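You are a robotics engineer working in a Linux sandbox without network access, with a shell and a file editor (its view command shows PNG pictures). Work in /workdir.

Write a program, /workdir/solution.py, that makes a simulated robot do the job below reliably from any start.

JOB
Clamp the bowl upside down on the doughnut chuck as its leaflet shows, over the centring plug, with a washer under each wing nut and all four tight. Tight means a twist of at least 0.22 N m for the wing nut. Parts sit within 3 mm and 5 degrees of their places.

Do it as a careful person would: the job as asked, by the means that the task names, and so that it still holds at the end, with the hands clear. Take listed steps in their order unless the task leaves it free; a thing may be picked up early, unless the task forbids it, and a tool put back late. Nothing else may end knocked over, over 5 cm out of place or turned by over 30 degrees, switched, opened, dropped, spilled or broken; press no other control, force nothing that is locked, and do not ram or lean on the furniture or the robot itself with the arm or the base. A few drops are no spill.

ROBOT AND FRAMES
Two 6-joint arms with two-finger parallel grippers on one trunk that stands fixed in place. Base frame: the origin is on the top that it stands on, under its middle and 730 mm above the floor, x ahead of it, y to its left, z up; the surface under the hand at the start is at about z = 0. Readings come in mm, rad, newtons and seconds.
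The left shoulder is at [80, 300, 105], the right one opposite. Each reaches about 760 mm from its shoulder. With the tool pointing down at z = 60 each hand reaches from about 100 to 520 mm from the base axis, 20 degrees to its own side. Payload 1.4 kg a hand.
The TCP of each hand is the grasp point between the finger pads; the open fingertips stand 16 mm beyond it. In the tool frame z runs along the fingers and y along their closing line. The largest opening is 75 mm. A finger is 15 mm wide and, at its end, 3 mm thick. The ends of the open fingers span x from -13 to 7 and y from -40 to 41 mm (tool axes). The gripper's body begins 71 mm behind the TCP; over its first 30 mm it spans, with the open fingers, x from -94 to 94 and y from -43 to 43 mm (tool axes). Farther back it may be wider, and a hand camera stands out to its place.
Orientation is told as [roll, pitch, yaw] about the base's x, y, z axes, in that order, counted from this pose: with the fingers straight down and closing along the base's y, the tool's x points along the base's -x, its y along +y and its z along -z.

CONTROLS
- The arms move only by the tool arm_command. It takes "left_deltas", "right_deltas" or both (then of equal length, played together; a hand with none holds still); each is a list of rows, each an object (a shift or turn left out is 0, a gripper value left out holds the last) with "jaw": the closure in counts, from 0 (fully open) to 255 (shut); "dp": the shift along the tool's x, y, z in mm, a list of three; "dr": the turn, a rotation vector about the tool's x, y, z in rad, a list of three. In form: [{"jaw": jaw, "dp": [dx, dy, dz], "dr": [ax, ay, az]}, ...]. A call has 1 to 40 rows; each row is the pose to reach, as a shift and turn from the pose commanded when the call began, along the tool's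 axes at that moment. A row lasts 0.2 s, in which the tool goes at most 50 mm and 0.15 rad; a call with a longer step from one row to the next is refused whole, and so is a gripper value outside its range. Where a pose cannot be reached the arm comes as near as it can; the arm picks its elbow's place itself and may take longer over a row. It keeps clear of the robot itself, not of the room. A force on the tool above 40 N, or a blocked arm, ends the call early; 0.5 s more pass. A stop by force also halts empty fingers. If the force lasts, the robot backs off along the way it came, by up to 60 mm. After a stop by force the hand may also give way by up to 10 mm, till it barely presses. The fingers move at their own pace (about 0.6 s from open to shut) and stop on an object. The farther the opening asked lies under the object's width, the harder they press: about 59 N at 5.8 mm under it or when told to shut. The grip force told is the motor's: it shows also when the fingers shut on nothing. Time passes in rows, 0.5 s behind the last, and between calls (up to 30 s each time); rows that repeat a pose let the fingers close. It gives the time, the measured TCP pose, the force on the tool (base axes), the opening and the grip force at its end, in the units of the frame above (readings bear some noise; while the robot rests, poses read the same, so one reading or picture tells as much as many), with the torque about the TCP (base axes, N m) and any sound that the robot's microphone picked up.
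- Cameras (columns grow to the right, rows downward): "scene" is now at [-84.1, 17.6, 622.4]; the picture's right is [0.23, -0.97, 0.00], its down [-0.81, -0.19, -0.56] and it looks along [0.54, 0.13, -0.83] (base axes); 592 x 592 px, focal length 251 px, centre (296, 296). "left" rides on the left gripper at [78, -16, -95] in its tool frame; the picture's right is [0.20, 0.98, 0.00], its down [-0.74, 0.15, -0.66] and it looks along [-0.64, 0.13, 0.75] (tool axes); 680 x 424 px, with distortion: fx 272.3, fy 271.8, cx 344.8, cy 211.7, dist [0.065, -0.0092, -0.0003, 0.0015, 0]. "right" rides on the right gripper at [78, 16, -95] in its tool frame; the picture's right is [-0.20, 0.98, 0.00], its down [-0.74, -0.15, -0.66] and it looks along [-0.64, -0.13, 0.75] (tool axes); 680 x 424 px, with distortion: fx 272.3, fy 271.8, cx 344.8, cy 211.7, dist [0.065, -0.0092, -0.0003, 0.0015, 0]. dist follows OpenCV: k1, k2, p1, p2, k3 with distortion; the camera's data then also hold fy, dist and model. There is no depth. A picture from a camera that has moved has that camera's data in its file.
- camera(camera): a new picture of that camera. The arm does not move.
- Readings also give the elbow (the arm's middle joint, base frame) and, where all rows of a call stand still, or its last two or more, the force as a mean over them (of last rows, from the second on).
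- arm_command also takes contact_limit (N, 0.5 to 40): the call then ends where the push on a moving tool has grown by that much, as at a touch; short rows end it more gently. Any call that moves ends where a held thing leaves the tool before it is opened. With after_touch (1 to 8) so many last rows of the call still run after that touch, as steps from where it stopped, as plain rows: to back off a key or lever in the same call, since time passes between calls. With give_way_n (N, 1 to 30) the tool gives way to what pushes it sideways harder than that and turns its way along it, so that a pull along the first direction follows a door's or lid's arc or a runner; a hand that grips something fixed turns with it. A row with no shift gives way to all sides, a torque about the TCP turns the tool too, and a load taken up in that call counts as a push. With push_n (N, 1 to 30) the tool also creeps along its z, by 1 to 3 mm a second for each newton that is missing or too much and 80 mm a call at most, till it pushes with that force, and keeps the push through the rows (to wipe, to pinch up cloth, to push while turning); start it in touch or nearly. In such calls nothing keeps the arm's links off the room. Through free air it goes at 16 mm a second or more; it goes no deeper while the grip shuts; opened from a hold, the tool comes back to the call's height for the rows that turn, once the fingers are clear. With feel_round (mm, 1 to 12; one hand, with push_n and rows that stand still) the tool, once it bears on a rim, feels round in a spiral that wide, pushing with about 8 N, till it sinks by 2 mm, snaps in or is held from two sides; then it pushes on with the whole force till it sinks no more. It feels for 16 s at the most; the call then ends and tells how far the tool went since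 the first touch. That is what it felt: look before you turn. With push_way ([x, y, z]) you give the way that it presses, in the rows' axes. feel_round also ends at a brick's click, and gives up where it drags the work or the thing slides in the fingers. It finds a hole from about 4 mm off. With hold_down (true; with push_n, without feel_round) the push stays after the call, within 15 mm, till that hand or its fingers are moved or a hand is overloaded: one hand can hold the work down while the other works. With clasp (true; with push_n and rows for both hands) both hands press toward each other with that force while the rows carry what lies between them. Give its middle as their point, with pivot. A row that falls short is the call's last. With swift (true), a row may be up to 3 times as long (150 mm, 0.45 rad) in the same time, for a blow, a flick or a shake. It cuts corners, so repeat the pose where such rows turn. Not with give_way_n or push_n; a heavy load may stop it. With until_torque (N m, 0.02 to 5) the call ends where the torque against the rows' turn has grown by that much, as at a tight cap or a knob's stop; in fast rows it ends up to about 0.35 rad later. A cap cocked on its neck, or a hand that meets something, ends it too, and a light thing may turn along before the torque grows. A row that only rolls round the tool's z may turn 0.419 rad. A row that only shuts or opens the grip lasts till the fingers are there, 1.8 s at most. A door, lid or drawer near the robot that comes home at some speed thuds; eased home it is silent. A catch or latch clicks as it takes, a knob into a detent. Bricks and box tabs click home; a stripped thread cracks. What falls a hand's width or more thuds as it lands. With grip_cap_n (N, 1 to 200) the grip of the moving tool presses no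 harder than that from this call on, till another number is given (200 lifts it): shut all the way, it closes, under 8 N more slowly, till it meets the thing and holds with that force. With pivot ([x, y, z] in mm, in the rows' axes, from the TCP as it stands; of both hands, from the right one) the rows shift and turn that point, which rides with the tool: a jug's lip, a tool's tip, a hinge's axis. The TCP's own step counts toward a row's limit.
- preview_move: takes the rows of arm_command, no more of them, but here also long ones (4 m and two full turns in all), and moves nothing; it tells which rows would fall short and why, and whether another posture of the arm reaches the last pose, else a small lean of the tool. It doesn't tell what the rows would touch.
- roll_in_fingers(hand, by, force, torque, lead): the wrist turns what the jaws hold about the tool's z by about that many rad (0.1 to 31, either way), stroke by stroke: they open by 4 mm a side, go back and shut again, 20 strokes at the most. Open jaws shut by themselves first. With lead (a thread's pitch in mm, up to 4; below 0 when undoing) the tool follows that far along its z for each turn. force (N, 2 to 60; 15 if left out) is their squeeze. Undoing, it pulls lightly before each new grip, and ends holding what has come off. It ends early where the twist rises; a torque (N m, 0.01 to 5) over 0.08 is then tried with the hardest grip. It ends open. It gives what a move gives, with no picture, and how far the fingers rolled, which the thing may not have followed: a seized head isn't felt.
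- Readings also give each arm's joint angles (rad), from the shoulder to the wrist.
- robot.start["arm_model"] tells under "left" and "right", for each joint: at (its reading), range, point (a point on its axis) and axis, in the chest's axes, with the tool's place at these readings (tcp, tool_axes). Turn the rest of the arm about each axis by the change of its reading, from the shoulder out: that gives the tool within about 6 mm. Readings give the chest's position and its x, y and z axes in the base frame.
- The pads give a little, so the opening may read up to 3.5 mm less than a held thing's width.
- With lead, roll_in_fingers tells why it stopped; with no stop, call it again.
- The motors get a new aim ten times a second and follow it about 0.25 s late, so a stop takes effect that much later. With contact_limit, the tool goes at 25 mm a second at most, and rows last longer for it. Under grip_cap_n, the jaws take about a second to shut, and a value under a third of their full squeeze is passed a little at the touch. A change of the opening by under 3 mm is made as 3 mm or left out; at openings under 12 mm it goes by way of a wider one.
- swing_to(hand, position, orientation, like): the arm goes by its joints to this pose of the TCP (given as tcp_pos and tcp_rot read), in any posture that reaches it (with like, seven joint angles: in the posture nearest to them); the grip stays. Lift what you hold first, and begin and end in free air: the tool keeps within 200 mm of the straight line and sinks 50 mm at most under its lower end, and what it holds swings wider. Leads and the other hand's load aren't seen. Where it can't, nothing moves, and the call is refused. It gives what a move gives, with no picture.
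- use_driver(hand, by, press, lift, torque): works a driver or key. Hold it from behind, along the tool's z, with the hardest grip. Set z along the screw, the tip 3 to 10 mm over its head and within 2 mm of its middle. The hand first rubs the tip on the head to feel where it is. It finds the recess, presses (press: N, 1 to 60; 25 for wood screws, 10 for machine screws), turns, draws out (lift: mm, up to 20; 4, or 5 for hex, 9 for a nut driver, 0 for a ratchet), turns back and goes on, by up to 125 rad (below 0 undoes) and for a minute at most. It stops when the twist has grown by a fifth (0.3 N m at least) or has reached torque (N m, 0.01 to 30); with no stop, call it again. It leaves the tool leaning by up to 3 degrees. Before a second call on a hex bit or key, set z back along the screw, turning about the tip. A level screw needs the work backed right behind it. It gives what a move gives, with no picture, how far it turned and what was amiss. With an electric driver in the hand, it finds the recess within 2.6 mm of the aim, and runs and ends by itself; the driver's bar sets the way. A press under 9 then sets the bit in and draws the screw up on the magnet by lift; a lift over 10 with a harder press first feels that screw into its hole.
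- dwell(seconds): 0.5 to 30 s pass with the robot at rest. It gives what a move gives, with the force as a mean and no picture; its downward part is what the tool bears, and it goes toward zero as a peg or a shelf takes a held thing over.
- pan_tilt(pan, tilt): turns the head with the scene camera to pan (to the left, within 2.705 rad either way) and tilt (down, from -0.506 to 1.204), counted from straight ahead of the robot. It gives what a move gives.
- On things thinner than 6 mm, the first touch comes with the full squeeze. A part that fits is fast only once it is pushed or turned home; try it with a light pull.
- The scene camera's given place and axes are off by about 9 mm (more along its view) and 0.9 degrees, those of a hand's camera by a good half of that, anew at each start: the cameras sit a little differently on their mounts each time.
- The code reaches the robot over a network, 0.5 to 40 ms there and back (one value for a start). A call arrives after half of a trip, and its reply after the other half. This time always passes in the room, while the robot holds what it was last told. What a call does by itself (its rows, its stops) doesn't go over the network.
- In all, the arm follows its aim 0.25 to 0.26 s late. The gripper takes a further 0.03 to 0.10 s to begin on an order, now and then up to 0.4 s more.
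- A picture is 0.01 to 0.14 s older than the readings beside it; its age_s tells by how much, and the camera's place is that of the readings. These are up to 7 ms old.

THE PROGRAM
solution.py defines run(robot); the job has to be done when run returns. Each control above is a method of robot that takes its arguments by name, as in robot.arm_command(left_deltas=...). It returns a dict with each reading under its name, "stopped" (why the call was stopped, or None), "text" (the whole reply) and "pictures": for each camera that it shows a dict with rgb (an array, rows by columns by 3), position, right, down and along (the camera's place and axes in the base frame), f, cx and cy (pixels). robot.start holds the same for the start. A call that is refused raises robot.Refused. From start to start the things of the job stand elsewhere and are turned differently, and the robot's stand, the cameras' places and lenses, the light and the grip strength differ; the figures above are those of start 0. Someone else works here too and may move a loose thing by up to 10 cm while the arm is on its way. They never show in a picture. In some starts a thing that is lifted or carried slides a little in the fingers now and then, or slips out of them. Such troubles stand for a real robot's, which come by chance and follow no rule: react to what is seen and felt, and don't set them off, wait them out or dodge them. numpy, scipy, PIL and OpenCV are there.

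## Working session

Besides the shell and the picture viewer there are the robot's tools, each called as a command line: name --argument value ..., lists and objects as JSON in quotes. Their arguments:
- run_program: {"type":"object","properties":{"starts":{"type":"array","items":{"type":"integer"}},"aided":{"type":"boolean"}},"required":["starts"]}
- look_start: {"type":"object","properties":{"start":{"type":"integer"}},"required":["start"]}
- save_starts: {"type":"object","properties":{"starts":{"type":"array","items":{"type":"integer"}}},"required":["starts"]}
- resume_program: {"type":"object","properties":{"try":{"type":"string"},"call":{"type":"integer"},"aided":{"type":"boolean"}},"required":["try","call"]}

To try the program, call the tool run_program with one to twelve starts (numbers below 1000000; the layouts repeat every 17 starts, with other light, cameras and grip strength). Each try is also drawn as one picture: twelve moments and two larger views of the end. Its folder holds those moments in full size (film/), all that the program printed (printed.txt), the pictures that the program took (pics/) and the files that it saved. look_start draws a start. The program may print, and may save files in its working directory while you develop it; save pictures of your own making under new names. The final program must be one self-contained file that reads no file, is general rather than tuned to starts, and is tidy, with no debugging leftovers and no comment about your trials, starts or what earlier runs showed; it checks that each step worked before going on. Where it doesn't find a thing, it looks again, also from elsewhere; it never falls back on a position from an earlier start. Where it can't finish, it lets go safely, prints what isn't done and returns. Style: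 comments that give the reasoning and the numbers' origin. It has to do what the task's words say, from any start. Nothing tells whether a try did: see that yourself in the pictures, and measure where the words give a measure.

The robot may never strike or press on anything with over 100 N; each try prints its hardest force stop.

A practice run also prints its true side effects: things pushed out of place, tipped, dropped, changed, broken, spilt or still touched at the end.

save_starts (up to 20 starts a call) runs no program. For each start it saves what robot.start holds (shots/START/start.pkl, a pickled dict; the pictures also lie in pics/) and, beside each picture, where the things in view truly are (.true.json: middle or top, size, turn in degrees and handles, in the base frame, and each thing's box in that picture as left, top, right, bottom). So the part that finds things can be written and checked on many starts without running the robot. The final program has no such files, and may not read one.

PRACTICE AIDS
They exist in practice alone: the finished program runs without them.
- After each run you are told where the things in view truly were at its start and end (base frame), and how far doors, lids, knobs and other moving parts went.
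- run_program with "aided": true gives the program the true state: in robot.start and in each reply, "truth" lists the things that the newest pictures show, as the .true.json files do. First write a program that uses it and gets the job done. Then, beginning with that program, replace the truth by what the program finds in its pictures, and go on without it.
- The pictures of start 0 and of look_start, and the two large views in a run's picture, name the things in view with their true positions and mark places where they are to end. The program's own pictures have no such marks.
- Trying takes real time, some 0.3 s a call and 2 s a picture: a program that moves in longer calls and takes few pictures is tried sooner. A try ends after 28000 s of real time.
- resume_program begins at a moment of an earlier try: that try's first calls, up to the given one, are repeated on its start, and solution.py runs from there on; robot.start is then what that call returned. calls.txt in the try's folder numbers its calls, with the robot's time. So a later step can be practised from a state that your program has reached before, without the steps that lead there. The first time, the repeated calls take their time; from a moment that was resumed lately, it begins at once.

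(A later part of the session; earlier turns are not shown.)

```bash
cd /workdir && cat src/a_base.py src/b_shapes.py src/c_space.py
```

```text
"""Clamp a bowl on a doughnut chuck: plug, bowl, ring, four washers, four wing nuts.

Lengths are in mm, angles in rad, forces in N; a pose is a 4x4 matrix in the robot's base frame.
"""
import collections
import functools
import itertools

import cv2
import numpy as np
from scipy.linalg import block_diag
from scipy.spatial import ConvexHull
from scipy.spatial.transform import Rotation

DEG = np.pi / 180
X, Y, Z = 0, 1, 2
UP = np.array([0.0, 0.0, 1.0])


class Setback(Exception):
    """A step did not work out; it can be tried again after a fresh look."""


# ---------------------------------------------------------------- poses

def unit(v):
    return v / np.maximum(np.linalg.norm(v, axis=-1, keepdims=True), 1e-12)


def wrap(angle, period=2 * np.pi):
    return (angle + period / 2) % period - period / 2


def rot(axis, angle):
    """Turn about a coordinate axis; an array of angles gives an array of poses."""
    i, j = (axis + 1) % 3, (axis + 2) % 3
    T = np.zeros(np.shape(angle) + (4, 4))
    T[..., axis, axis] = T[..., 3, 3] = 1
    T[..., i, i] = T[..., j, j] = np.cos(angle)
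    T[..., j, i] = np.sin(angle)
    T[..., i, j] = -T[..., j, i]
    return T


def shift(x=0.0, y=0.0, z=0.0):
    T = np.zeros(np.broadcast(x, y, z).shape + (4, 4)) + np.eye(4)
    T[..., 0, 3], T[..., 1, 3], T[..., 2, 3] = x, y, z
    return T


def nudge(step):
    """Pose of a step [shift, rotation vector]."""
    step = np.asarray(step, float)
    T = shift(step[..., 0], step[..., 1], step[..., 2])
    T[..., :3, :3] = Rotation.from_rotvec(step[..., 3:].reshape(-1, 3)).as_matrix().reshape(T[..., :3, :3].shape)
    return T


def step_of(T):
    """Inverse of nudge."""
    turn = Rotation.from_matrix(T[..., :3, :3].reshape(-1, 3, 3)).as_rotvec()
    return np.concatenate([T[..., :3, 3], turn.reshape(T[..., :3, 3].shape)], axis=-1)


def gap(A, B):
    """Shift and turn that take A to B, along the base's axes."""
    return np.r_[B[:3, 3] - A[:3, 3], Rotation.from_matrix(B[:3, :3] @ A[:3, :3].T).as_rotvec()]


def moved(T, step):
    """T after such a shift and turn."""
    out = nudge(step) @ T
    out[:3, 3] = T[:3, 3] + step[:3]
    return out


def inv(T):
    return np.linalg.inv(T)


def place(T):
    return T[..., :3, 3]


def apply(T, points):
    return np.asarray(points, float) @ np.swapaxes(T[..., :3, :3], -1, -2) + T[..., None, :3, 3]


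def heading(v):
    return np.arctan2(v[..., 1], v[..., 0])


def tilt_of(T):
    return np.arccos(np.clip(T[..., 2, 2], -1, 1))


def level(T):
    """The upright pose with the same place and heading."""
    return shift(*place(T)) @ rot(Z, heading(T[:3, X]))


def between(A, B, count):
    """Poses on the straight way from A (left out) to B."""
    step = step_of(inv(A) @ B)
    return A @ nudge(np.linspace(0, 1, count + 1)[1:, None] * step)


def pointing(yaw, lean=0.0, side=0.0):
    """Tool axes: fingers down, then leaning outward along the yaw, and sideways."""
    return rot(Z, yaw) @ rot(Y, -np.asarray(lean)) @ rot(X, side) @ rot(Y, np.pi)


# ---------------------------------------------------------------- kinematics

# Link offsets, joint axes and ranges as robot.start["arm_model"] gives them, with all six
# angles counted the same way on both arms.
LINKS = [((0, 0, 0), Z), ((20, 0, 0), Y), ((0, 0, 264), Y), ((-60, 0, 245), Y), ((0, 0, 74), X), ((0, 0, 0), Z)]
FLANGE_TO_TCP = shift(44, 0, 166.3)
SHOULDER = {"left": shift(60, 300, 105), "right": shift(60, -300, 105)}
UPPER_ARM, FOREARM, ELBOW_BEND = 264.0, np.hypot(60, 245), np.arctan2(60, 245)
# The first joint is kept to the half in front; the elbow is kept off the stretched arm.
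LOWEST = np.array([-2.5, -1.536, ELBOW_BEND + 0.12, -1.536, -1.536, -2.059])
HIGHEST = np.array([2.5, 2.059, 3.054, 1.536, 1.536, 2.059])


def frames(side, q):
    """Poses of the six links and, last, of the TCP; q may be an array of postures."""
    T, out = SHOULDER[side], []
    for j, (offset, axis) in enumerate(LINKS):
        T = T @ shift(*offset) @ rot(axis, q[..., j])
        out.append(T)
    return np.stack(out + [T @ FLANGE_TO_TCP], axis=-3)


def forward(side, q):
    return frames(side, q)[..., 6, :, :]


def inverse(side, T):
    """Joint angles for tool poses, elbow up; NaN beyond reach."""
    W = inv(SHOULDER[side]) @ T @ inv(FLANGE_TO_TCP)
    q0 = heading(place(W))
    W = rot(Z, -q0) @ W
    pitch = np.arctan2(W[..., 0, 2], W[..., 2, 2]) % (2 * np.pi)
    q4 = -np.arcsin(np.clip(W[..., 1, 2], -1, 1))
    q5 = np.arctan2(W[..., 1, 0], W[..., 1, 1])
    r = W[..., 0, 3] - 20 - 74 * np.sin(pitch)
    z = W[..., 2, 3] - 74 * np.cos(pitch)
    cosine = (r * r + z * z - UPPER_ARM ** 2 - FOREARM ** 2) / (2 * UPPER_ARM * FOREARM)
    bend = np.arccos(np.where(np.abs(cosine) <= 1, cosine, np.nan))
    q1 = np.arctan2(r, z) - np.arctan2(FOREARM * np.sin(bend), UPPER_ARM + FOREARM * np.cos(bend))
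    q2 = bend + ELBOW_BEND
    return np.stack([q0, q1, q2, pitch - q1 - q2, q4, q5], axis=-1)


def joint_axes(F):
    return np.stack([F[..., j, :3, axis] for j, (_, axis) in enumerate(LINKS)], axis=-2)


def jacobian(side, q, point=(0, 0, 0)):
    """Motion [shift, turn] of a point that rides with the tool, per joint."""
    F = frames(side, q)
    axes = joint_axes(F)
    return np.vstack([np.cross(axes, apply(F[6], [point]) - place(F[:6])).T, axes.T])


def room_left(q):
    """How far the nearest joint is from its end; negative beyond reach."""
    return np.nan_to_num(np.minimum(q - LOWEST, HIGHEST - q).min(axis=-1), nan=-1.0)


# Rough link masses (kg) with their link and centre. They only shape the sag; its size is fitted.
MASSES = [(1.2, 1, (0, 0, 132)), (1.0, 2, (-30, 0, 122)), (0.4, 3, (0, 0, 37)), (0.35, 4, (0, 0, 15)),
          (0.7, 5, (4, 0, 76))]


def weight_torque(side, q):
    """What the arm's own weight asks of each joint, in N m."""
    F = frames(side, q)
    axes, torque = joint_axes(F), np.zeros(np.shape(q))
    for mass, link, centre in MASSES:
        lever = apply(F[..., link, :, :], [centre]) - place(F[..., :link + 1, :, :])
        torque[..., :link + 1] += (axes[..., :link + 1, :] * np.cross(lever, -9.81e-3 * mass * UP)).sum(-1)
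    return torque


# ---------------------------------------------------------------- shapes

def loft(sections):
    """Corners and triangles of a skin over polygons that run anticlockwise; the last joins the first."""
    count, sides = np.shape(sections)[:2]
    here, onward = np.arange(sides), (np.arange(sides) + 1) % sides
    faces = []
    for k in range(count):
        low, high = k * sides, (k + 1) % count * sides
        faces += [np.c_[low + here, low + onward, high + onward], np.c_[low + here, high + onward, high + here]]
    return np.reshape(sections, (-1, 3)), np.vstack(faces)


def capped(sections):
    sections = np.array(sections, float)
    bottom, top = [0.999 * end.mean(0) + 0.001 * end for end in sections[[0, -1]]]
    return loft([bottom, *sections, top])


def lathe(profile, sides, at=(0, 0, 0)):
    """A body of revolution; profile is a closed loop of (radius, height)."""
    angle = np.arange(sides) * 2 * np.pi / sides
    grow = 1 + (np.pi / sides) ** 2 / 3  # makes the polygon as wide as the circle on average
    circle = grow * np.c_[np.cos(angle), np.sin(angle), 0 * angle]
    return loft([max(r, 0.01) * circle + z * UP + at for r, z in profile])


def rod(radius, bottom, top, sides, at=(0, 0, 0)):
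    return lathe([(0, bottom), (radius, bottom), (radius, top), (0, top)], sides, at)


def hull(points):
    points = np.array(points, float)
    wrapped = ConvexHull(points)
    faces = wrapped.simplices.copy()
    a, b, c = points[faces].swapaxes(0, 1)
    inward = (np.cross(b - a, c - a) * wrapped.equations[:, :3]).sum(1) < 0
    faces[inward] = faces[inward, ::-1]
    return points, faces


def brick(low, high):
    return hull(list(itertools.product(*zip(low, high))))


class Shape:
    """A triangle mesh that tells which edges a camera sees of it, and what it hides."""

    def __init__(self, *parts, crease=0.7):
        starts = np.cumsum([0] + [len(corners) for corners, _ in parts])
        self.corners = np.vstack([corners for corners, _ in parts])
        faces = np.vstack([faces + start for (_, faces), start in zip(parts, starts)])
        self.triangles = self.corners[faces]
        a, b, c = self.triangles.swapaxes(0, 1)
        self.normals = unit(np.cross(b - a, c - a))
        # Each edge occurs twice, once in each of its two triangles.
        edges = np.sort(faces[:, [0, 1, 1, 2, 2, 0]].reshape(-1, 2), axis=1)
        order = np.lexsort(edges.T)
        self.edges, self.sides = edges[order[::2]], (order // 3).reshape(-1, 2)
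        self.sharp = self.normals[self.sides].prod(axis=1).sum(axis=1) < crease
        self.middle = (self.corners.min(0) + self.corners.max(0)) / 2
        self.radius = np.linalg.norm(self.corners - self.middle, axis=1).max()

    def facing(self, eye):
        return ((eye - self.triangles[:, 0]) * self.normals).sum(1) > 0

    def visible_edges(self, eye):
        """The ends of the silhouette's edges and of the creases in front, their apparent length, their weight."""
        facing = self.facing(eye)
        front = facing[self.sides]
        rim = front[:, 0] != front[:, 1]
        shown = rim | (self.sharp & front[:, 0])
        a, b = unit(self.corners[self.edges[shown]] - eye).swapaxes(0, 1)
        length = np.linalg.norm(a - b, axis=1)
        # A crease often does not show. Nor does the far edge of a strip only a few pixels wide.
        rays = unit(self.triangles[self.sides[shown]] - eye)
        breadth = (np.abs(np.linalg.det(rays)) * front[shown]).max(1) / (length + 1e-9)
        weight = np.where(rim[shown], 1.0, 0.6) * np.where(self.sharp[shown], np.clip(breadth / 0.018, 0.3, 1) ** 2, 1)
        return self.edges[shown], length, weight

    def outline(self, eye, count):
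        """About count points on the visible edges: place, direction and weight."""
        edges, length, weight = self.visible_edges(eye)
        a, b = self.corners[edges].swapaxes(0, 1)
        ends = np.cumsum(length)
        spots = (np.arange(count) + 0.5) * ends[-1] / count
        k = np.searchsorted(ends, spots)
        points = b[k] + (a[k] - b[k]) * ((ends[k] - spots) / length[k])[:, None]
        seen = ~self.hides(eye, points)
        return points[seen], unit(b - a)[k[seen]], weight[k[seen]]

    def hides(self, eye, points):
        """Which points lie more than 1.5 mm behind this shape, seen from eye."""
        rays = points - eye
        hidden = np.zeros(len(points), bool)
        near = np.flatnonzero(np.linalg.norm(np.cross(unit(rays), self.middle - eye), axis=1) < self.radius)
        if near.size:
            front = self.facing(eye)
            a, b, c = (self.triangles[front] - eye).swapaxes(0, 1)
            inside = np.logical_and.reduce([rays[near] @ np.cross(u, v).T < 0 for u, v in ((a, b), (b, c), (c, a))])
            i, j = np.nonzero(inside)
            i, normals = near[i], self.normals[front][j]
            share = (normals * a[j]).sum(1) / (normals * rays[i]).sum(1)
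            hidden[i[(1 - share) * np.linalg.norm(rays[i], axis=1) > 1.5]] = True
        return hidden


# ---------------------------------------------------------------- room to move

def crate(low, high, T=np.eye(4), bore=None):
    """An obstacle: the box between two corners in the frame T or, given a bore, the upright tube in that box."""
    low, high = np.array(low, float), np.array(high, float)
    return inv(T @ shift(*(low + high) / 2)), (high - low) / 2, bore


def drum(radius, bottom, top, T=np.eye(4), bore=0.0):
    return crate((-radius, -radius, bottom), (radius, radius, top), T, bore)


def distance_to(obstacles, points):
    """Distance from each point to the nearest obstacle, negative inside."""
    nearest = np.full(points.shape[:-1], 1e3, np.float32)
    points = np.moveaxis(points, -1, 0).astype(np.float32)
    for to_local, half, bore in obstacles:
        x, y, z = np.tensordot(to_local[:3, :3].astype(np.float32), points, 1)
        x, y, z = x + float(to_local[0, 3]), y + float(to_local[1, 3]), z + float(to_local[2, 3])
        if bore is None:
            out = [np.abs(x) - float(half[0]), np.abs(y) - float(half[1])]
        else:
            radius = np.sqrt(x * x + y * y)
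            out = [np.maximum(radius - float(half[0]), (bore or -1e3) - radius)]
        out.append(np.abs(z) - float(half[2]))
        inside = np.minimum(np.maximum.reduce(out), 0)
        np.minimum(nearest, np.sqrt(sum(np.maximum(o, 0) ** 2 for o in out)) + inside, out=nearest)
    return nearest


def beads(start, end, radius):
    """Overlapping balls [x, y, z, radius] along a line."""
    count = int(np.linalg.norm(np.subtract(end, start)) / max(1.2 * radius, 3.5)) + 2
    return np.c_[np.linspace(start, end, count), np.full(count, radius)]


# The hand as the cameras show it, in the tool's frame. A finger is a wedge: its straight edge
# faces the camera, its sloping edge runs back to the gripper's body, and it thickens on the way.
TIP = 16.3
FINGER_EDGE = 5.0
FINGER_SLOPE = [(-62, -94), (-46, -88), (-41, -66), (-31, -51), (-13, -33), (TIP, -5)]
FINGER_THICKNESS = [(-55, 26), (-51, 21), (0, 6), (TIP, 3)]
CAMERA_PLACE = {"left": (78, -16, -95), "right": (78, 16, -95)}


def finger_balls():
    rows = []
    for z in (TIP - 1.6, 11, 6, 0, -8, -18, -30, -43, -56):
        r = np.interp(z, *np.transpose(FINGER_THICKNESS)) / 2
        rows.append(beads((FINGER_EDGE - r, r, z), (np.interp(z, *np.transpose(FINGER_SLOPE)) + r, r, z), r))
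    return np.vstack(rows)


FINGER_BALLS = finger_balls()
LINK_BALLS = {1: beads((0, 0, 140), (0, 0, 264), 48), 2: beads((-60, 0, 20), (-60, 0, 245), 42),
              3: beads((0, 0, 37), (0, 0, 74), 42)}


def hand_balls(side, opening):
    finger = FINGER_BALLS + [0, opening / 2, 0, 0]
    camera = np.add(CAMERA_PLACE[side], (6, 0, -7))
    body = [beads((x, -46, -74), (x, 46, -74), 15) for x in (-80, -56, -32, -8)]
    return np.vstack([finger, finger * [1, -1, 1, 1], *body, beads((-44, 0, -105), (-44, 0, -140), 33),
                      beads((0, 0, -110), camera, 13), [[*camera, 20]]])


def arm_balls(side, F, opening, load=None):
    """Centres and radii of the balls that fill an arm, its hand and what it holds."""
    tool = hand_balls(side, opening)
    groups = {**LINK_BALLS, 6: tool if load is None else np.vstack([tool, load])}
    return (np.concatenate([apply(F[..., link, :, :], balls[:, :3]) for link, balls in groups.items()], axis=-2),
            np.concatenate([balls[:, 3] for balls in groups.values()]))


def connect(start, goal, free, rng):
    """Corners of a way through joint space: direct if it is free, else by two random trees."""
    def reach(a, b):
        way = np.linspace(a, b, int(np.abs(b - a).max() / 0.04) + 2)
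        ok = free(way)
        return way[-1] if ok.all() else way[max(np.argmin(ok) - 2, 0)]

    def linked(a, b):
        return np.allclose(reach(a, b), b)

    if linked(start, goal):
        return [start, goal]
    trees = [[[start]], [[goal]]]
    for attempt in range(400):
        # Drawing the upper arm back lifts the hand, so the samples lean that way.
        target = start + rng.random() * (goal - start) + rng.normal(0, 0.15 + attempt / 300, 6) - [0, 0.25, 0.1, 0, 0, 0]
        target = np.clip(target, LOWEST + 0.1, HIGHEST - 0.1)
        ends = []
        for tree in (trees if attempt % 2 else trees[::-1]):
            branch = min(tree, key=lambda b: np.linalg.norm(b[-1] - target))
            ends.append(reach(branch[-1], target))
            tree.append(branch + [ends[-1]])
            target = ends[-1]
        if np.allclose(*ends):
            corners, way = trees[0][-1] + trees[1][-1][-2::-1], [start]
            at = 0
            while at < len(corners) - 1:
                at = next((k for k in range(len(corners) - 1, at + 1, -1) if linked(corners[at], corners[k])), at + 1)
                way.append(corners[at])
            return way
    raise Setback("no free way for the arm")
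```

```bash
cd /workdir && cat src/d_arm.py src/e_parts.py
```

```text
# ---------------------------------------------------------------- the arms

# The servos act like springs (N m per rad: torque read over distance from the command), and a
# joint comes to rest about DRAG short of its command.
STIFFNESS = np.array([80.0, 80, 80, 10, 10, 10])
DRAG = np.array([3, 6, 7, 4.5, 4.5, 4.5]) * 1e-3
OPEN = 75.0

# What is fitted anew for each arm: joint offsets, sag per N m of weight, the first joint's backlash,
# the seat of the arm and that of its camera. Guesses and spreads are those of calibrations by camera.
OFFSETS, SAG, SLACK, SEAT, MOUNT = slice(0, 6), slice(6, 10), 10, slice(11, 17), slice(17, 23)
ARM_GUESS = np.r_[0, 0.007, 0, 0, 0, 0, 5e-4, 6e-4, 0.009, 0.016, -0.002, 0, 0, 0, 0, -0.0145, 0, np.zeros(6)]
ARM_SPREAD = np.r_[0.008, 0.008, 0.01, 0.04, 0.03, 0.045, 4e-4, 4e-4, 0.004, 0.004, 0.001,
                   3, 3, 3, 0.005, 0.006, 1e-5, 4, 3.5, 6, 0.007, 0.007, 0.007]
# The hand is read within millimetres even where the wrist is degrees off, so the seat makes up for
# what the wrist's offsets do to the TCP in a common posture.
WRIST_LEVERS = jacobian("left", np.array([0, 0.44, 1.33, 1.37, 0, 0]))[:3] * [0, 0, 0, 1, 1, 1]


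def joint_errors(side, errors, q, slack):
    """True joint angles less the read ones."""
    out = errors[..., OFFSETS] + np.zeros(np.shape(q))
    out[..., 1:5] += errors[..., SAG] * weight_torque(side, q)[..., 1:5]
    out[..., 0] += errors[..., SLACK] * slack
    return out


def seat(side, errors):
    step = errors[..., SEAT].copy()
    step[..., :3] -= errors[..., OFFSETS] @ WRIST_LEVERS.T
    return SHOULDER[side] @ nudge(step) @ inv(SHOULDER[side])


def true_tool(side, errors, q, slack):
    return seat(side, errors) @ forward(side, q + joint_errors(side, errors, q, slack))


class Arm:
    """One arm: its readings, its fitted errors, and moves in true coordinates."""

    def __init__(self, robot, side):
        self.robot, self.side = robot, side
        self.errors = ARM_GUESS.copy()
        self.slack = 0.0          # which side of its backlash the first joint lies on, -1 to 1
        self.opening = OPEN       # as last asked for
        self.held = None          # the thing in the fingers ...
        self.hold = None          # ... and its pose in the tool's frame
        self.read(robot.start)
        self.aim = self.q.copy()  # the posture last commanded
        self.mount = inv(forward(side, self.q)) @ camera_pose(robot.start["pictures"][side])

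    def read(self, reply):
        """Take in a reply. Angles read in steps of 0.1 degree, the TCP finer, so they are merged."""
        side = self.side
        a = np.array(reply[side + "_joint angles"], float)
        mirror = -1 if side == "left" else 1
        q = np.array([mirror * a[0], a[1], a[3], a[4], mirror * (a[5] - np.pi / 2), mirror * a[6]])
        told = shift(*reply[side + "_tcp_pos"])
        told[:3, :3] = Rotation.from_euler("xyz", reply[side + "_tcp_rot"]).as_matrix() @ np.diag([-1.0, 1, -1])
        weight = 1 / np.repeat([0.1, 6e-4], 3)
        J = jacobian(side, q) * weight[:, None]
        self.q = q + np.linalg.solve(J.T @ J + np.eye(6) / 8e-4 ** 2, J.T @ (gap(forward(side, q), told) * weight))
        self.width = reply[side + "_gripper_width"]
        self.squeeze = reply[side + "_finger_force"]

    @property
    def pose(self):
        return true_tool(self.side, self.errors, self.q, self.slack)

    def posture(self, T):
        """The readings at which the tool is truly at T."""
        q = inverse(self.side, inv(seat(self.side, self.errors)) @ T)
        return q - joint_errors(self.side, self.errors, q, 0)

    def links(self, q):
        return seat(self.side, self.errors) @ frames(self.side, q + joint_errors(self.side, self.errors, q, 0))

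    def strain(self, q, force=(0, 0, 0), point=(0, 0, 0), torque=(0, 0, 0)):
        """How far the command must lead to carry the load and to exert a force and torque."""
        need = jacobian(self.side, q, point).T @ np.r_[np.multiply(force, 1e-3), torque]
        if self.held is not None:
            need += jacobian(self.side, q, place(self.hold))[Z] * 9.81e-3 * self.held.kind.mass
        return need / STIFFNESS

    def exerted(self, point=(0, 0, 0)):
        """Force at a point of the tool, and torque about the upright, that explain the joints' lag."""
        lag = self.aim - self.q - self.strain(self.q)
        J = jacobian(self.side, self.q, point)[[0, 1, 2, 5]].T * [1e-3, 1e-3, 1e-3, 1]
        return np.linalg.lstsq(J / (STIFFNESS * DRAG)[:, None], lag / DRAG, rcond=None)[0]

    def play(self, postures, opening=None, pace=1.0, **options):
        """Command postures one after the other, in as many rows and calls as the limits ask for."""
        rows, at = [], self.aim
        for q in np.clip(postures, LOWEST + 0.005, HIGHEST - 0.005):
            for count in itertools.count(1):
                way = np.linspace(at, q, count + 1)
                T = forward(self.side, way)
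                steps = np.linalg.norm(step_of(inv(T[:-1]) @ T[1:]).reshape(-1, 2, 3), axis=2)
                if (steps < np.multiply(pace, (46, 0.14))).all():
                    break
            rows.extend(way[1:])
            at = q
        for first in range(0, len(rows), 40):
            part = np.array(rows[first:first + 40])
            steps = step_of(inv(forward(self.side, self.aim)) @ forward(self.side, part))
            deltas = [{"dp": s[:3].tolist(), "dr": s[3:].tolist()} for s in steps]
            if opening is not None:
                deltas[0]["jaw"] = int(round(255 * (1 - opening / OPEN)))
                self.opening = opening
            before = self.q
            reply = self.robot.arm_command(**{self.side + "_deltas": deltas}, **options)
            self.read(reply)
            self.aim = part[-1]
            trail = self.q[0] - np.r_[before[0], part[:, 0]]
            far = trail[np.abs(trail) > 0.015]
            self.slack = np.sign(far[-1]) if far.size else np.clip(self.slack + trail[0] / 0.002, -1, 1)
            if reply["stopped"] or "out of reach" in reply["text"]:
                self.aim = self.q.copy()
                raise Setback(f"the {self.side} arm stopped short ({reply['stopped'] or 'out of reach'})")

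    def follow(self, postures, force=(0, 0, 0), point=(0, 0, 0), **options):
        """Go through postures, leading each joint by its drag and its load."""
        postures = np.atleast_2d(postures)
        if np.isnan(postures).any():
            raise Setback(f"out of the {self.side} arm's reach")
        aims, at = [], self.q
        for q in postures:
            aims.append(q + DRAG * np.clip((q - at) / 0.004, -1, 1) + self.strain(q, force, point))
            at = q
        self.play(aims, **options)

    def glide(self, T, stride=10.0, **options):
        """Go straight to T, so many mm a row."""
        step = step_of(inv(self.pose) @ T)
        count = int(max(np.linalg.norm(step[:3]) / stride, np.linalg.norm(step[3:]) / 0.12)) + 1
        self.follow(self.posture(between(self.pose, T, count)), **options)

    def settle(self, T, point=(0, 0, 0), within=0.6, height=1.2, angle=0.015, tries=12):
        """Bring a point of the tool to its place in T, in free air. Returns the miss in mm.

        The joints stick and then slip by about 5 mrad, so small corrections cannot be shared out
        among all six. Each try moves only the set of joints that promises the smallest miss.
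        """
        weight = 1 / np.array([within, within, height, angle, angle, angle])
        extra = np.zeros(6)
        for attempt in range(tries + 1):
            q = self.q
            miss = gap(self.pose @ shift(*point), T @ shift(*point)) * weight
            if attempt == tries or (np.linalg.norm(miss[:3]) < 1 and np.linalg.norm(miss[3:]) < 1.5):
                return np.linalg.norm(miss[:2]) * within
            J, options = jacobian(self.side, q, point) * weight[:, None], []
            for chosen in list(itertools.product((False, True), repeat=6))[1:]:
                move = np.linalg.lstsq(J * chosen, miss, rcond=None)[0]
                move = np.sign(move) * np.maximum(np.abs(move), 0.0035) * chosen
                options.append((np.sum((miss - J @ move) ** 2) + np.sum((0.0015 * J * chosen) ** 2), move))
            move = min(options, key=lambda o: o[0])[1]
            extra = np.where(move * extra > 0, extra, 0)
            self.play([q + move + 0.8 * DRAG * np.sign(move) + extra + self.strain(q)])
            extra = np.where(np.abs(self.q - q) > 0.002, 0, extra + 0.002 * np.sign(move))

    def shut(self, force):
        """Close on what is between the fingers; a capped grip takes about a second."""
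        self.play([self.aim] * 6, opening=0, grip_cap_n=force)
        return self.width

    def open(self, opening):
        self.held = None
        self.play([self.aim] * 2, opening=opening)


# ---------------------------------------------------------------- the things of the job

FLAT = (0.3, 0.004)  # spread of height and tilt for what lies flat on the top


class Kind:
    """What a thing looks like and how much room it takes, in its own frame (z up from its foot)."""

    def __init__(self, name, shape, solids=(), turns=0, rests=(np.eye(4),), give=FLAT, tint=None, grip=(0, 0, 0)):
        self.name, self.shape, self.solids = name, shape, solids
        self.turns = turns  # how often it looks the same in a full turn; 0 for a round thing
        self.rests = rests  # the poses in which it is found ...
        self.give = give    # ... and their spread in height and tilt
        self.tint = tint    # its least difference from the bench in L, a and b is 1 / tint
        self.mass, self.width, self.squeeze = grip  # kg; what the fingers read on it; how hard they grip

    def spread(self, across, turn):
        """Of a pose at rest whose place and heading are known that well."""
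        return np.array([across, across, self.give[0], self.give[1], self.give[1], turn if self.turns else 1e-3])

    def headings(self, step):
        """Turns about the upright that give each look once, so many rad apart."""
        return rot(Z, np.arange(0, 2 * np.pi / self.turns - 1e-6, step) if self.turns else np.zeros(1))


WOOD = (0, 0, 1 / 12)
# All measures were taken from pictures of the hand cameras.
CHUCK_TOP, STUD_TOP, RING_SEAT, RING_THICKNESS, WASHER_THICKNESS = 48.0, 104.5, 80.0, 12.0, 2.0
STUDS = [(80 * np.cos(a), 80 * np.sin(a), 0) for a in np.arange(45, 360, 90) * DEG]  # in order round the chuck
PEGS = [(x, -24, 0) for x in (-84, -28, 28, 84)]
PEG_SHOULDER = 18.0
WING = [(7.6, 1.5), (12, 3.1), (16.8, 8.1), (18.4, 11.5), (19.4, 15.1), (17.9, 18.6), (14.1, 19.6), (10, 16.6), (6.4, 10)]
WING_TIP = 15.0  # height of the nut's widest place
PITCH = 1.25     # M8


CHUCK = Kind("chuck",
             Shape(rod(94.8, 30.3, CHUCK_TOP, 48), rod(4.6, CHUCK_TOP, 58.3, 12),
                   *[lathe([(0, CHUCK_TOP), (3.8, CHUCK_TOP), (3.8, STUD_TOP - 0.7), (3.1, STUD_TOP), (0, STUD_TOP)], 12, at)
                     for at in STUDS]),
             [drum(95, 0, CHUCK_TOP)] + [drum(4, 0, STUD_TOP, T=shift(*at)) for at in STUDS], turns=4, tint=WOOD)
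PLUG = Kind("plug", Shape(lathe([(0, 0), (54.3, 0), (54.3, 3.5), (51.4, 8.5), (15.8, 6.5), (15.8, 23), (0, 23)], 36), crease=0.9),
            [drum(53.5, 0, 8), drum(15.5, 0, 25)], tint=(1 / 15, 0, 1 / 15), grip=(0.06, 31, 40))
BOWL = Kind("bowl", Shape(lathe([(0, 0), (61.5, 0), (60.5, 10), (57.5, 20), (52.2, 29), (44.5, 37), (32.5, 43), (22.6, 44),
                                 (24.5, 56), (0, 56)], 36)),
            [drum(61.5, 0, 18), drum(56, 0, 29), drum(48, 0, 37), drum(38, 0, 43), drum(24.5, 0, 56)],
            tint=(0, 1 / 12, 0), grip=(0.1, 47.5, 45))
# The ring's holes and its cork lining count only as lines on its top.
RING = Kind("ring", Shape(lathe([(47, 0), (95, 0), (95, 12), (47, 12)], 48), lathe([(44.4, 4), (47, 4), (47, 12), (44, 12)], 32),
                          *[rod(4.5, 11, 12.02, 12, at) for at in STUDS]),
            [drum(95, 0, RING_THICKNESS, bore=44.5)], turns=4, rests=[shift(z=8)], give=(7, 0.09), tint=WOOD,
            grip=(0.17, 49.8, 55))
WASHER = Kind("washer", Shape(lathe([(4.5, 0), (12, 0), (12, 2), (4.5, 2)], 24)), [drum(12, 0, 2)],
              grip=(0.006, 22.9, 20))
NUT = Kind("wing nut", Shape(lathe([(4.5, 0), (8, 0), (6.4, 10.2), (4.5, 10.2)], 16),
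                             *[capped([[(way * x, way * y, z) for x, z in WING] for y in (1.3, -1.3)]) for way in (1, -1)]),
           [drum(8, 0, 10), crate((-19.3, -1.3, 4), (19.3, 1.3, 19.5))], turns=2,
           rests=[shift(z=z) @ rot(X, tilt * DEG) @ shift(z=-10) for z, tilt in ((6.3, 96), (6.3, -96), (10, 0))],
           give=(3, 0.2), grip=(0.012, 37.8, 25))
BOARD = Kind("peg board", Shape(brick((-110, -46, 0), (110, 46, 7)),
                                *[lathe([(0, 7), (5.3, 7), (5.3, 18), (3, 18), (3, 22), (0, 22)], 12, at) for at in PEGS]),
             [crate((-110, -46, 0), (110, 46, 7))] + [drum(5.3, 0, 22, T=shift(*at)) for at in PEGS], turns=1, tint=WOOD)
REST = Kind("ring rest", Shape(brick((-85, -41, 0), (85, -29, 15)), brick((-85, 29, 0), (85, 41, 15)), brick((-6, -29, 0), (6, 29, 4))),
            [crate((-85, -41, 0), (85, 41, 16))], turns=2, tint=(-1 / 3, 0, 0))
# The leaflet leans back from its lower edge, its print toward -y; every other panel gives the lines between them.
SHEET = shift(0, -96, 0) @ rot(X, 61 * DEG)
PRINT = [brick((-210, 0, -1), (210, 303, 0))] + [brick((x, y, 0), (x + 100, y + 132, 0.1))
                                                 for x, y in ((-200, 10), (-100, 142), (0, 10), (100, 142))]
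LEAFLET = Kind("leaflet", Shape(*[(apply(SHEET, corners), faces) for corners, faces in PRINT]),
               [crate((-210, 0, -110), (210, 303, 0), SHEET)], turns=1)
# Sections of a finger: z, near and far edge along x, and the thickness at each.
FINGER = [(-62, 5.3, -65, 27, 8), (-51, 5.3, -54.3, 24.4, 7), (-10.8, 5.3, -28.6, 7.4, 4), (16.8, 5.3, -7.4, 2.4, 2.4)]


def finger_pair(width, grow=0.0, sections=FINGER):
    inner = width / 2 + 0.7 - grow
    one = np.array([[(far - grow, inner, z + grow), (near + grow, inner, z + grow), (near + grow, inner + a + 2 * grow, z + grow),
                     (far - grow, inner + b + 2 * grow, z + grow)] for z, near, far, a, b in sections])
    return capped(one), capped(one[:, ::-1] * [1, -1, 1])


def fingers(width):
    return Kind("fingers", Shape(*finger_pair(width), crease=-1), turns=1)


PALM = brick((-94, -66, -100), (6, 66, -48))


def hand_shape(width):
    """All of the hand that stands in its camera's way, with half a millimetre for blur."""
    return Shape(*finger_pair(width, 0.5), PALM)
```

```bash
cd /workdir && cat src/f_bench.py src/g_sight.py
```

```text
# ---------------------------------------------------------------- the bench and the ways over it

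PARKED = np.array([0, -0.6, 1.3, 1.3, 0, 0])  # upright over its own foot: it hides least and blocks nothing
FURNITURE = [crate((-2000, -2000, -100), (2000, 2000, 0)),           # the top
             drum(55, 0, 75), crate((-160, -45, 0), (32, 45, 720)),  # the head's foot and mast
             *[drum(50, -105, 35, T) for T in SHOULDER.values()]]    # the arms' feet
# An arm as boxes on its links: upper arm, forearm, then motor, body, fingers and camera of the hand.
ARM_BOXES = [(1, (-45, -45, 0), (45, 45, 310)), (2, (-100, -40, -40), (0, 40, 290)), (6, (-78, -36, -260), (-10, 36, -86)),
             (6, (-96, -62, -86), (8, 62, -48)), (6, (-60, -48, -48), (6, 48, 17)), (6, (0, -32, -122), (102, 32, -78))]


class Thing:
    def __init__(self, kind, pose):
        self.kind, self.pose = kind, pose
        self.site = None    # its entry in the calibration while it has not been touched
        self.done = False   # where the job wants it

    def obstacles(self):
        return [(to_local @ inv(self.pose), half, bore) for to_local, half, bore in self.kind.solids]


def balls_of(kind, hold):
    """Balls in the tool's frame that fill a held thing."""
    radius = 3.0 if kind.shape.radius < 30 else 6.0
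    cells = np.unique(np.round(kind.shape.corners / radius / 1.5), axis=0, return_index=True)[1]
    corners = kind.shape.corners[cells]
    inward = np.clip(kind.shape.middle - corners, -radius, radius)
    return np.c_[apply(hold, corners + inward * [0.5, 0.5, 1]), np.full(len(corners), radius)]


class Bench:
    """Where things are thought to be, and moves that keep clear of them."""

    def __init__(self, robot):
        self.arms = {side: Arm(robot, side) for side in SHOULDER}
        self.things = []
        self.walls = []
        self.rng = np.random.default_rng(0)

    def all_of(self, kind):
        return [thing for thing in self.things if thing.kind is kind]

    def other(self, arm):
        return self.arms["right" if arm.side == "left" else "left"]

    def obstacles(self, without=(), top=True):
        held = [arm.held for arm in self.arms.values()]
        return FURNITURE[0 if top else 1:] + self.walls + [
            o for thing in self.things if thing not in without and thing not in held for o in thing.obstacles()]

    def clearance(self, arm, q, opening, obstacles, load=None):
        centres, radii = arm_balls(arm.side, arm.links(q), opening, load)
        return (distance_to(obstacles, centres) - radii).min(axis=-1)

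    def travel(self, arm, goal, opening=None, margin=22.0):
        """Go to a posture by a free way. The other arm is parked first."""
        if goal is not PARKED:
            self.park(self.other(arm))
        F = self.other(arm).links(self.other(arm).q)
        obstacles = self.obstacles() + [crate(low, high, F[link]) for link, low, high in ARM_BOXES]
        load = None if arm.held is None else balls_of(arm.held.kind, arm.hold)
        width = max(arm.width, opening or 0)
        ends = np.array([arm.q, goal])
        room = self.clearance(arm, ends, width, obstacles, load)

        def free(way):
            # An end may lie closer to something than the margin; the way then has to gain room from it.
            from_ends = np.linalg.norm(way[:, None] - ends, axis=2)
            needed = np.minimum(margin, (room - 1 + 40 * from_ends).min(axis=1))
            return self.clearance(arm, way, width, obstacles, load) > needed

        way = connect(arm.q, goal, free, self.rng)
        arm.follow(way[1:], opening=opening, pace=1.0 if arm.held is None else 0.6)

    def park(self, arm):
        if np.abs(arm.q - PARKED).max() > 0.1:
            self.travel(arm, PARKED, margin=30)

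    def viewpoints(self, arm, target, distance, margin):
        """Postures from which the hand's camera has a free view of a point, past its fingers."""
        n, rng = 600, self.rng
        T = pointing(heading(target - place(SHOULDER[arm.side])) + rng.uniform(-1.7, 1.7, n),
                     rng.uniform(-10, 70, n) * DEG, rng.uniform(-30, 30, n) * DEG)
        # The fingertips show 35 degrees off the tool's z and the picture ends at 3 degrees.
        sight = unit(np.c_[-np.tan(rng.uniform(15, 25, n) * DEG), rng.uniform(-0.2, 0.2, n), np.ones(n)])
        sight = (T[:, :3, :3] @ sight[..., None])[..., 0]
        eye = target - sight * rng.uniform(*distance, n)[:, None]
        T[:, :3, 3] = eye - T[:, :3, :3] @ CAMERA_PLACE[arm.side]
        q = arm.posture(T)
        good = (room_left(q) > 0.08) & (sight[:, Z] < -0.5) & (q[:, 2] < 2.8)
        q, eye, sight, obstacles = q[good], eye[good], sight[good], self.obstacles()
        line = np.linspace(eye, target - 60 * sight, 15)
        return q[(self.clearance(arm, q, OPEN, obstacles) > margin) & (distance_to(obstacles, line).min(axis=0) > 0)]


# ---------------------------------------------------------------- fitting shapes to a picture

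Fit = collections.namedtuple("Fit", "pose support shown slope miss")


class View:
    """One picture. All poses here are in its camera's frame."""

    def __init__(self, lab, focal, centre, distortion=(0, 0, 0, 0, 0)):
        self.lab, self.focal, self.centre, self.distortion = lab, np.array(focal), np.array(centre), distortion
        self.size = np.array(lab.shape[1::-1])
        slopes = [cv2.Sobel(lab, -1, 1 - k, k, scale=1 / 8) for k in (0, 1)]
        xx, xy, yy = [(slopes[i] * slopes[j]).sum(2) for i, j in ((0, 0), (0, 1), (1, 1))]
        self.tensor = np.dstack([xx + yy + 1e-6, xx - yy, 2 * xy])
        # Most of a picture is plain, so the median slope is its grain; an edge has to stand out from that.
        self.grain = max(1.0, 2.5 * float(np.sqrt(np.median(xx + yy))))

    @classmethod
    def of(cls, picture):
        lab = cv2.cvtColor(picture["rgb"].astype(np.float32) / 255, cv2.COLOR_RGB2Lab)
        return cls(cv2.GaussianBlur(lab, (0, 0), 0.6) * np.float32([1, 1.5, 1.5]),
                   (picture["f"], picture.get("fy", picture["f"])), (picture["cx"], picture["cy"]),
                   picture.get("dist", (0, 0, 0, 0, 0)))

    def project(self, points):
        x, y = np.moveaxis(points[..., :2] / np.maximum(points[..., 2:], 1), -1, 0)
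        k1, k2, p1, p2, k3 = self.distortion
        r = np.minimum(x * x + y * y, 3.5)  # beyond the picture's corners the polynomial folds back
        gain = 1 + r * (k1 + r * (k2 + r * k3))
        return self.centre + self.focal * np.stack([x * gain + 2 * p1 * x * y + p2 * (r + 2 * x * x),
                                                    y * gain + 2 * p2 * x * y + p1 * (r + 2 * y * y)], axis=-1)

    def shows(self, points, border=3):
        pixels = self.project(points)
        return (points[..., Z] > 20) & (pixels > border).all(-1) & (pixels < self.size - 1 - border).all(-1)

    def motion(self, points, origin):
        """Pixels that points move per step [shift, turn about origin] of their body."""
        moves = np.concatenate([np.broadcast_to(np.eye(3), (len(points), 3, 3)),
                                np.cross(np.eye(3), (points - origin)[:, None])], axis=1)
        return (self.project(points[:, None] + 1e-3 * moves) - self.project(points)[:, None]).swapaxes(1, 2) * 1e3

    def trace(self, shape, pose, blockers, count):
        """The edges in sight: points, pixels, normals in the picture, weights, and the share in sight."""
        points, along, weights = shape.outline(place(inv(pose)), count)
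        points, along = apply(pose, points), along @ pose[:3, :3].T
        seen = self.shows(points)
        for other, at in blockers:
            back = inv(at)
            seen[seen] = ~other.hides(place(back), apply(back, points[seen]))
        points, pixels = points[seen], self.project(points[seen])
        normals = unit(self.project(points + 0.1 * along[seen]) - pixels)[:, ::-1] * [1, -1]
        return points, pixels, normals, weights[seen], seen.sum() / max(len(seen), 1)

    def agreement(self, tensor, cos, sin):
        """0 to 1: is there an edge whose normal's doubled angle has this cosine and sine?"""
        total = tensor[..., 0]
        aligned = np.maximum((tensor[..., 1] * cos + tensor[..., 2] * sin) / total, 0)
        return total / (total + self.grain ** 2) * aligned ** 2

    def responses(self):
        """For eight directions: is such an edge within a pixel or two? Busy places count less."""
        maps = [cv2.blur(cv2.dilate(self.agreement(self.tensor, float(np.cos(a)), float(np.sin(a))), None), (3, 3))
                for a in np.arange(8) * np.pi / 4]
        return np.array(maps) - cv2.blur(np.mean(maps, axis=0), (15, 15))

    def match(self, pixels, normals, weights, reach):
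        """How well an outline agrees with the picture at each shift of up to reach = (columns, rows)."""
        total, span = np.zeros(2 * reach[::-1] + 1, np.float32), 2 * reach + 1
        directions = np.round(heading(normals) * 8 / np.pi).astype(int) % 8
        corners = np.round(pixels).astype(int) - reach
        lows, highs = np.maximum(corners, 0), np.minimum(corners + span, self.size)
        for k, weight, (x, y), (x0, y0), (x1, y1) in zip(directions, weights.tolist(), corners, lows, highs):
            total[y0 - y:y1 - y, x0 - x:x1 - x] += weight * self.responses[k, y0:y1, x0:x1]
        return total / weights.sum()

    def edges(self, pixels, normals, reach):
        """Along each normal: the distance to the likeliest edge within reach, and how clear it is."""
        steps = np.arange(-reach - 1, reach + 1.01, 0.5)
        lines = pixels[:, None] + steps[:, None] * normals[:, None]
        profile = sum(cv2.remap(self.lab, (lines + t * normals[:, None, ::-1] * [1, -1]).astype(np.float32), None,
                                cv2.INTER_CUBIC, borderMode=cv2.BORDER_REPLICATE) for t in (-1.2, 0, 1.2))
        slope = np.linalg.norm(profile[:, 2:] - profile[:, :-2], axis=2)
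        before, here, after, steps = slope[:, :-2], slope[:, 1:-1], slope[:, 2:], steps[2:-2]
        merit = ((here > before) & (here >= after)) * np.sqrt(here) * np.exp(-(steps / reach) ** 2)
        best = np.arange(len(pixels)), merit.argmax(1)
        offsets = steps[best[1]] + np.clip(0.25 * (after - before)[best] / np.maximum((2 * here - before - after)[best], 1e-6), -0.5, 0.5)
        tensor = cv2.remap(self.tensor, (pixels + offsets[:, None] * normals)[:, None].astype(np.float32), None,
                           cv2.INTER_LINEAR, borderMode=cv2.BORDER_REPLICATE)[:, 0]
        doubled = 2 * heading(normals)
        return offsets, (merit[best] > 0) * self.agreement(tensor, np.cos(doubled), np.sin(doubled))

    def refine(self, kind, pose, guess, spread, blockers):
        """Draw a pose on to the edges near it. The guess, with its covariance, holds what they leave open."""
        prior = np.linalg.inv(spread)
        for reach in (5, 4, 3, 3, 2, 2, 2):
            points, pixels, normals, weights, shown = self.trace(kind.shape, pose, blockers, 200)
            if len(points) < 12:
                return None
            offsets, clear = self.edges(pixels, normals, reach)
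            J = (normals[:, None] @ self.motion(points, place(pose)))[:, 0]
            if not kind.turns:
                J[:, 3:] -= np.outer(J[:, 3:] @ pose[:3, Z], pose[:3, Z])
            # Edges are good to about half a pixel, but points closer than 3 pixels repeat each other.
            density = min(1.0, np.median(np.linalg.norm(pixels[:, None] - pixels, axis=2)) / 90)
            step = np.zeros(6)
            for _ in range(4):
                w = density * weights * clear / 0.5 ** 2 / (1 + ((offsets - J @ step) / (0.3 * reach)) ** 2)
                step = np.linalg.solve(J.T * w @ J + prior, J.T * w @ offsets + prior @ gap(pose, guess))
            pose, offsets = moved(pose, step), offsets - J @ step
        support = np.average(clear * np.exp(-0.5 * offsets ** 2), weights=weights)
        slope, miss = np.split(np.linalg.qr(np.c_[J, offsets] * np.sqrt(w)[:, None], mode="r")[:6], [6], axis=1)
        return Fit(pose, support, shown, slope, miss[:, 0])

    def locate(self, kind, guesses, spread, blockers, rng, tries=4):
        """The best fit near one of the guesses, or None if too little of the thing can be in sight."""
        root, options = np.linalg.cholesky(spread), []
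        for guess in guesses:
            corners = apply(guess, kind.shape.corners[::len(kind.shape.corners) // 30 + 1])
            corners = corners[self.shows(corners, border=-40)]
            if not len(corners):
                continue
            # Sliding the outline covers 16 pixels either way. What else is open takes random poses.
            moves = self.motion(corners, place(guess))
            slide = moves.mean(0)
            sizes = np.linalg.svd((moves @ root).reshape(-1, 6), compute_uv=False) / np.sqrt(len(corners))
            count = int(min(300, np.maximum(sizes / [5, 5, 0.8, 0.8, 0.8, 0.8][:len(sizes)], 1).prod()))
            across = slide @ spread @ slide.T + np.eye(2)
            reach = np.minimum(3.5 * np.sqrt(np.diag(across)), 16).astype(int)
            for step in np.vstack([np.zeros(6), rng.normal(0, 1.2, (count - 1, 6)) @ root.T]):
                _, pixels, normals, weights, shown = self.trace(kind.shape, moved(guess, step), blockers, 90)
                if shown > 0.25 and len(pixels) > 10:
                    _, score, _, at = cv2.minMaxLoc(self.match(pixels, normals, weights, reach))
                    step = step + spread @ slide.T @ np.linalg.solve(across, at - reach)
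                    options.append((score * min(1, 0.5 + shown), moved(guess, step), guess))
        fits = []
        for _, pose, guess in sorted(options, key=lambda o: -o[0])[:tries]:
            fit = self.refine(kind, pose, guess, spread, blockers)
            if fit is not None:
                doubt = np.sum(np.linalg.solve(root, gap(guess, fit.pose)) ** 2)
                fits.append((fit.support * min(1, 0.5 + fit.shown) - 0.003 * doubt, fit))
        return max(fits, key=lambda f: f[0])[1] if fits else None
```

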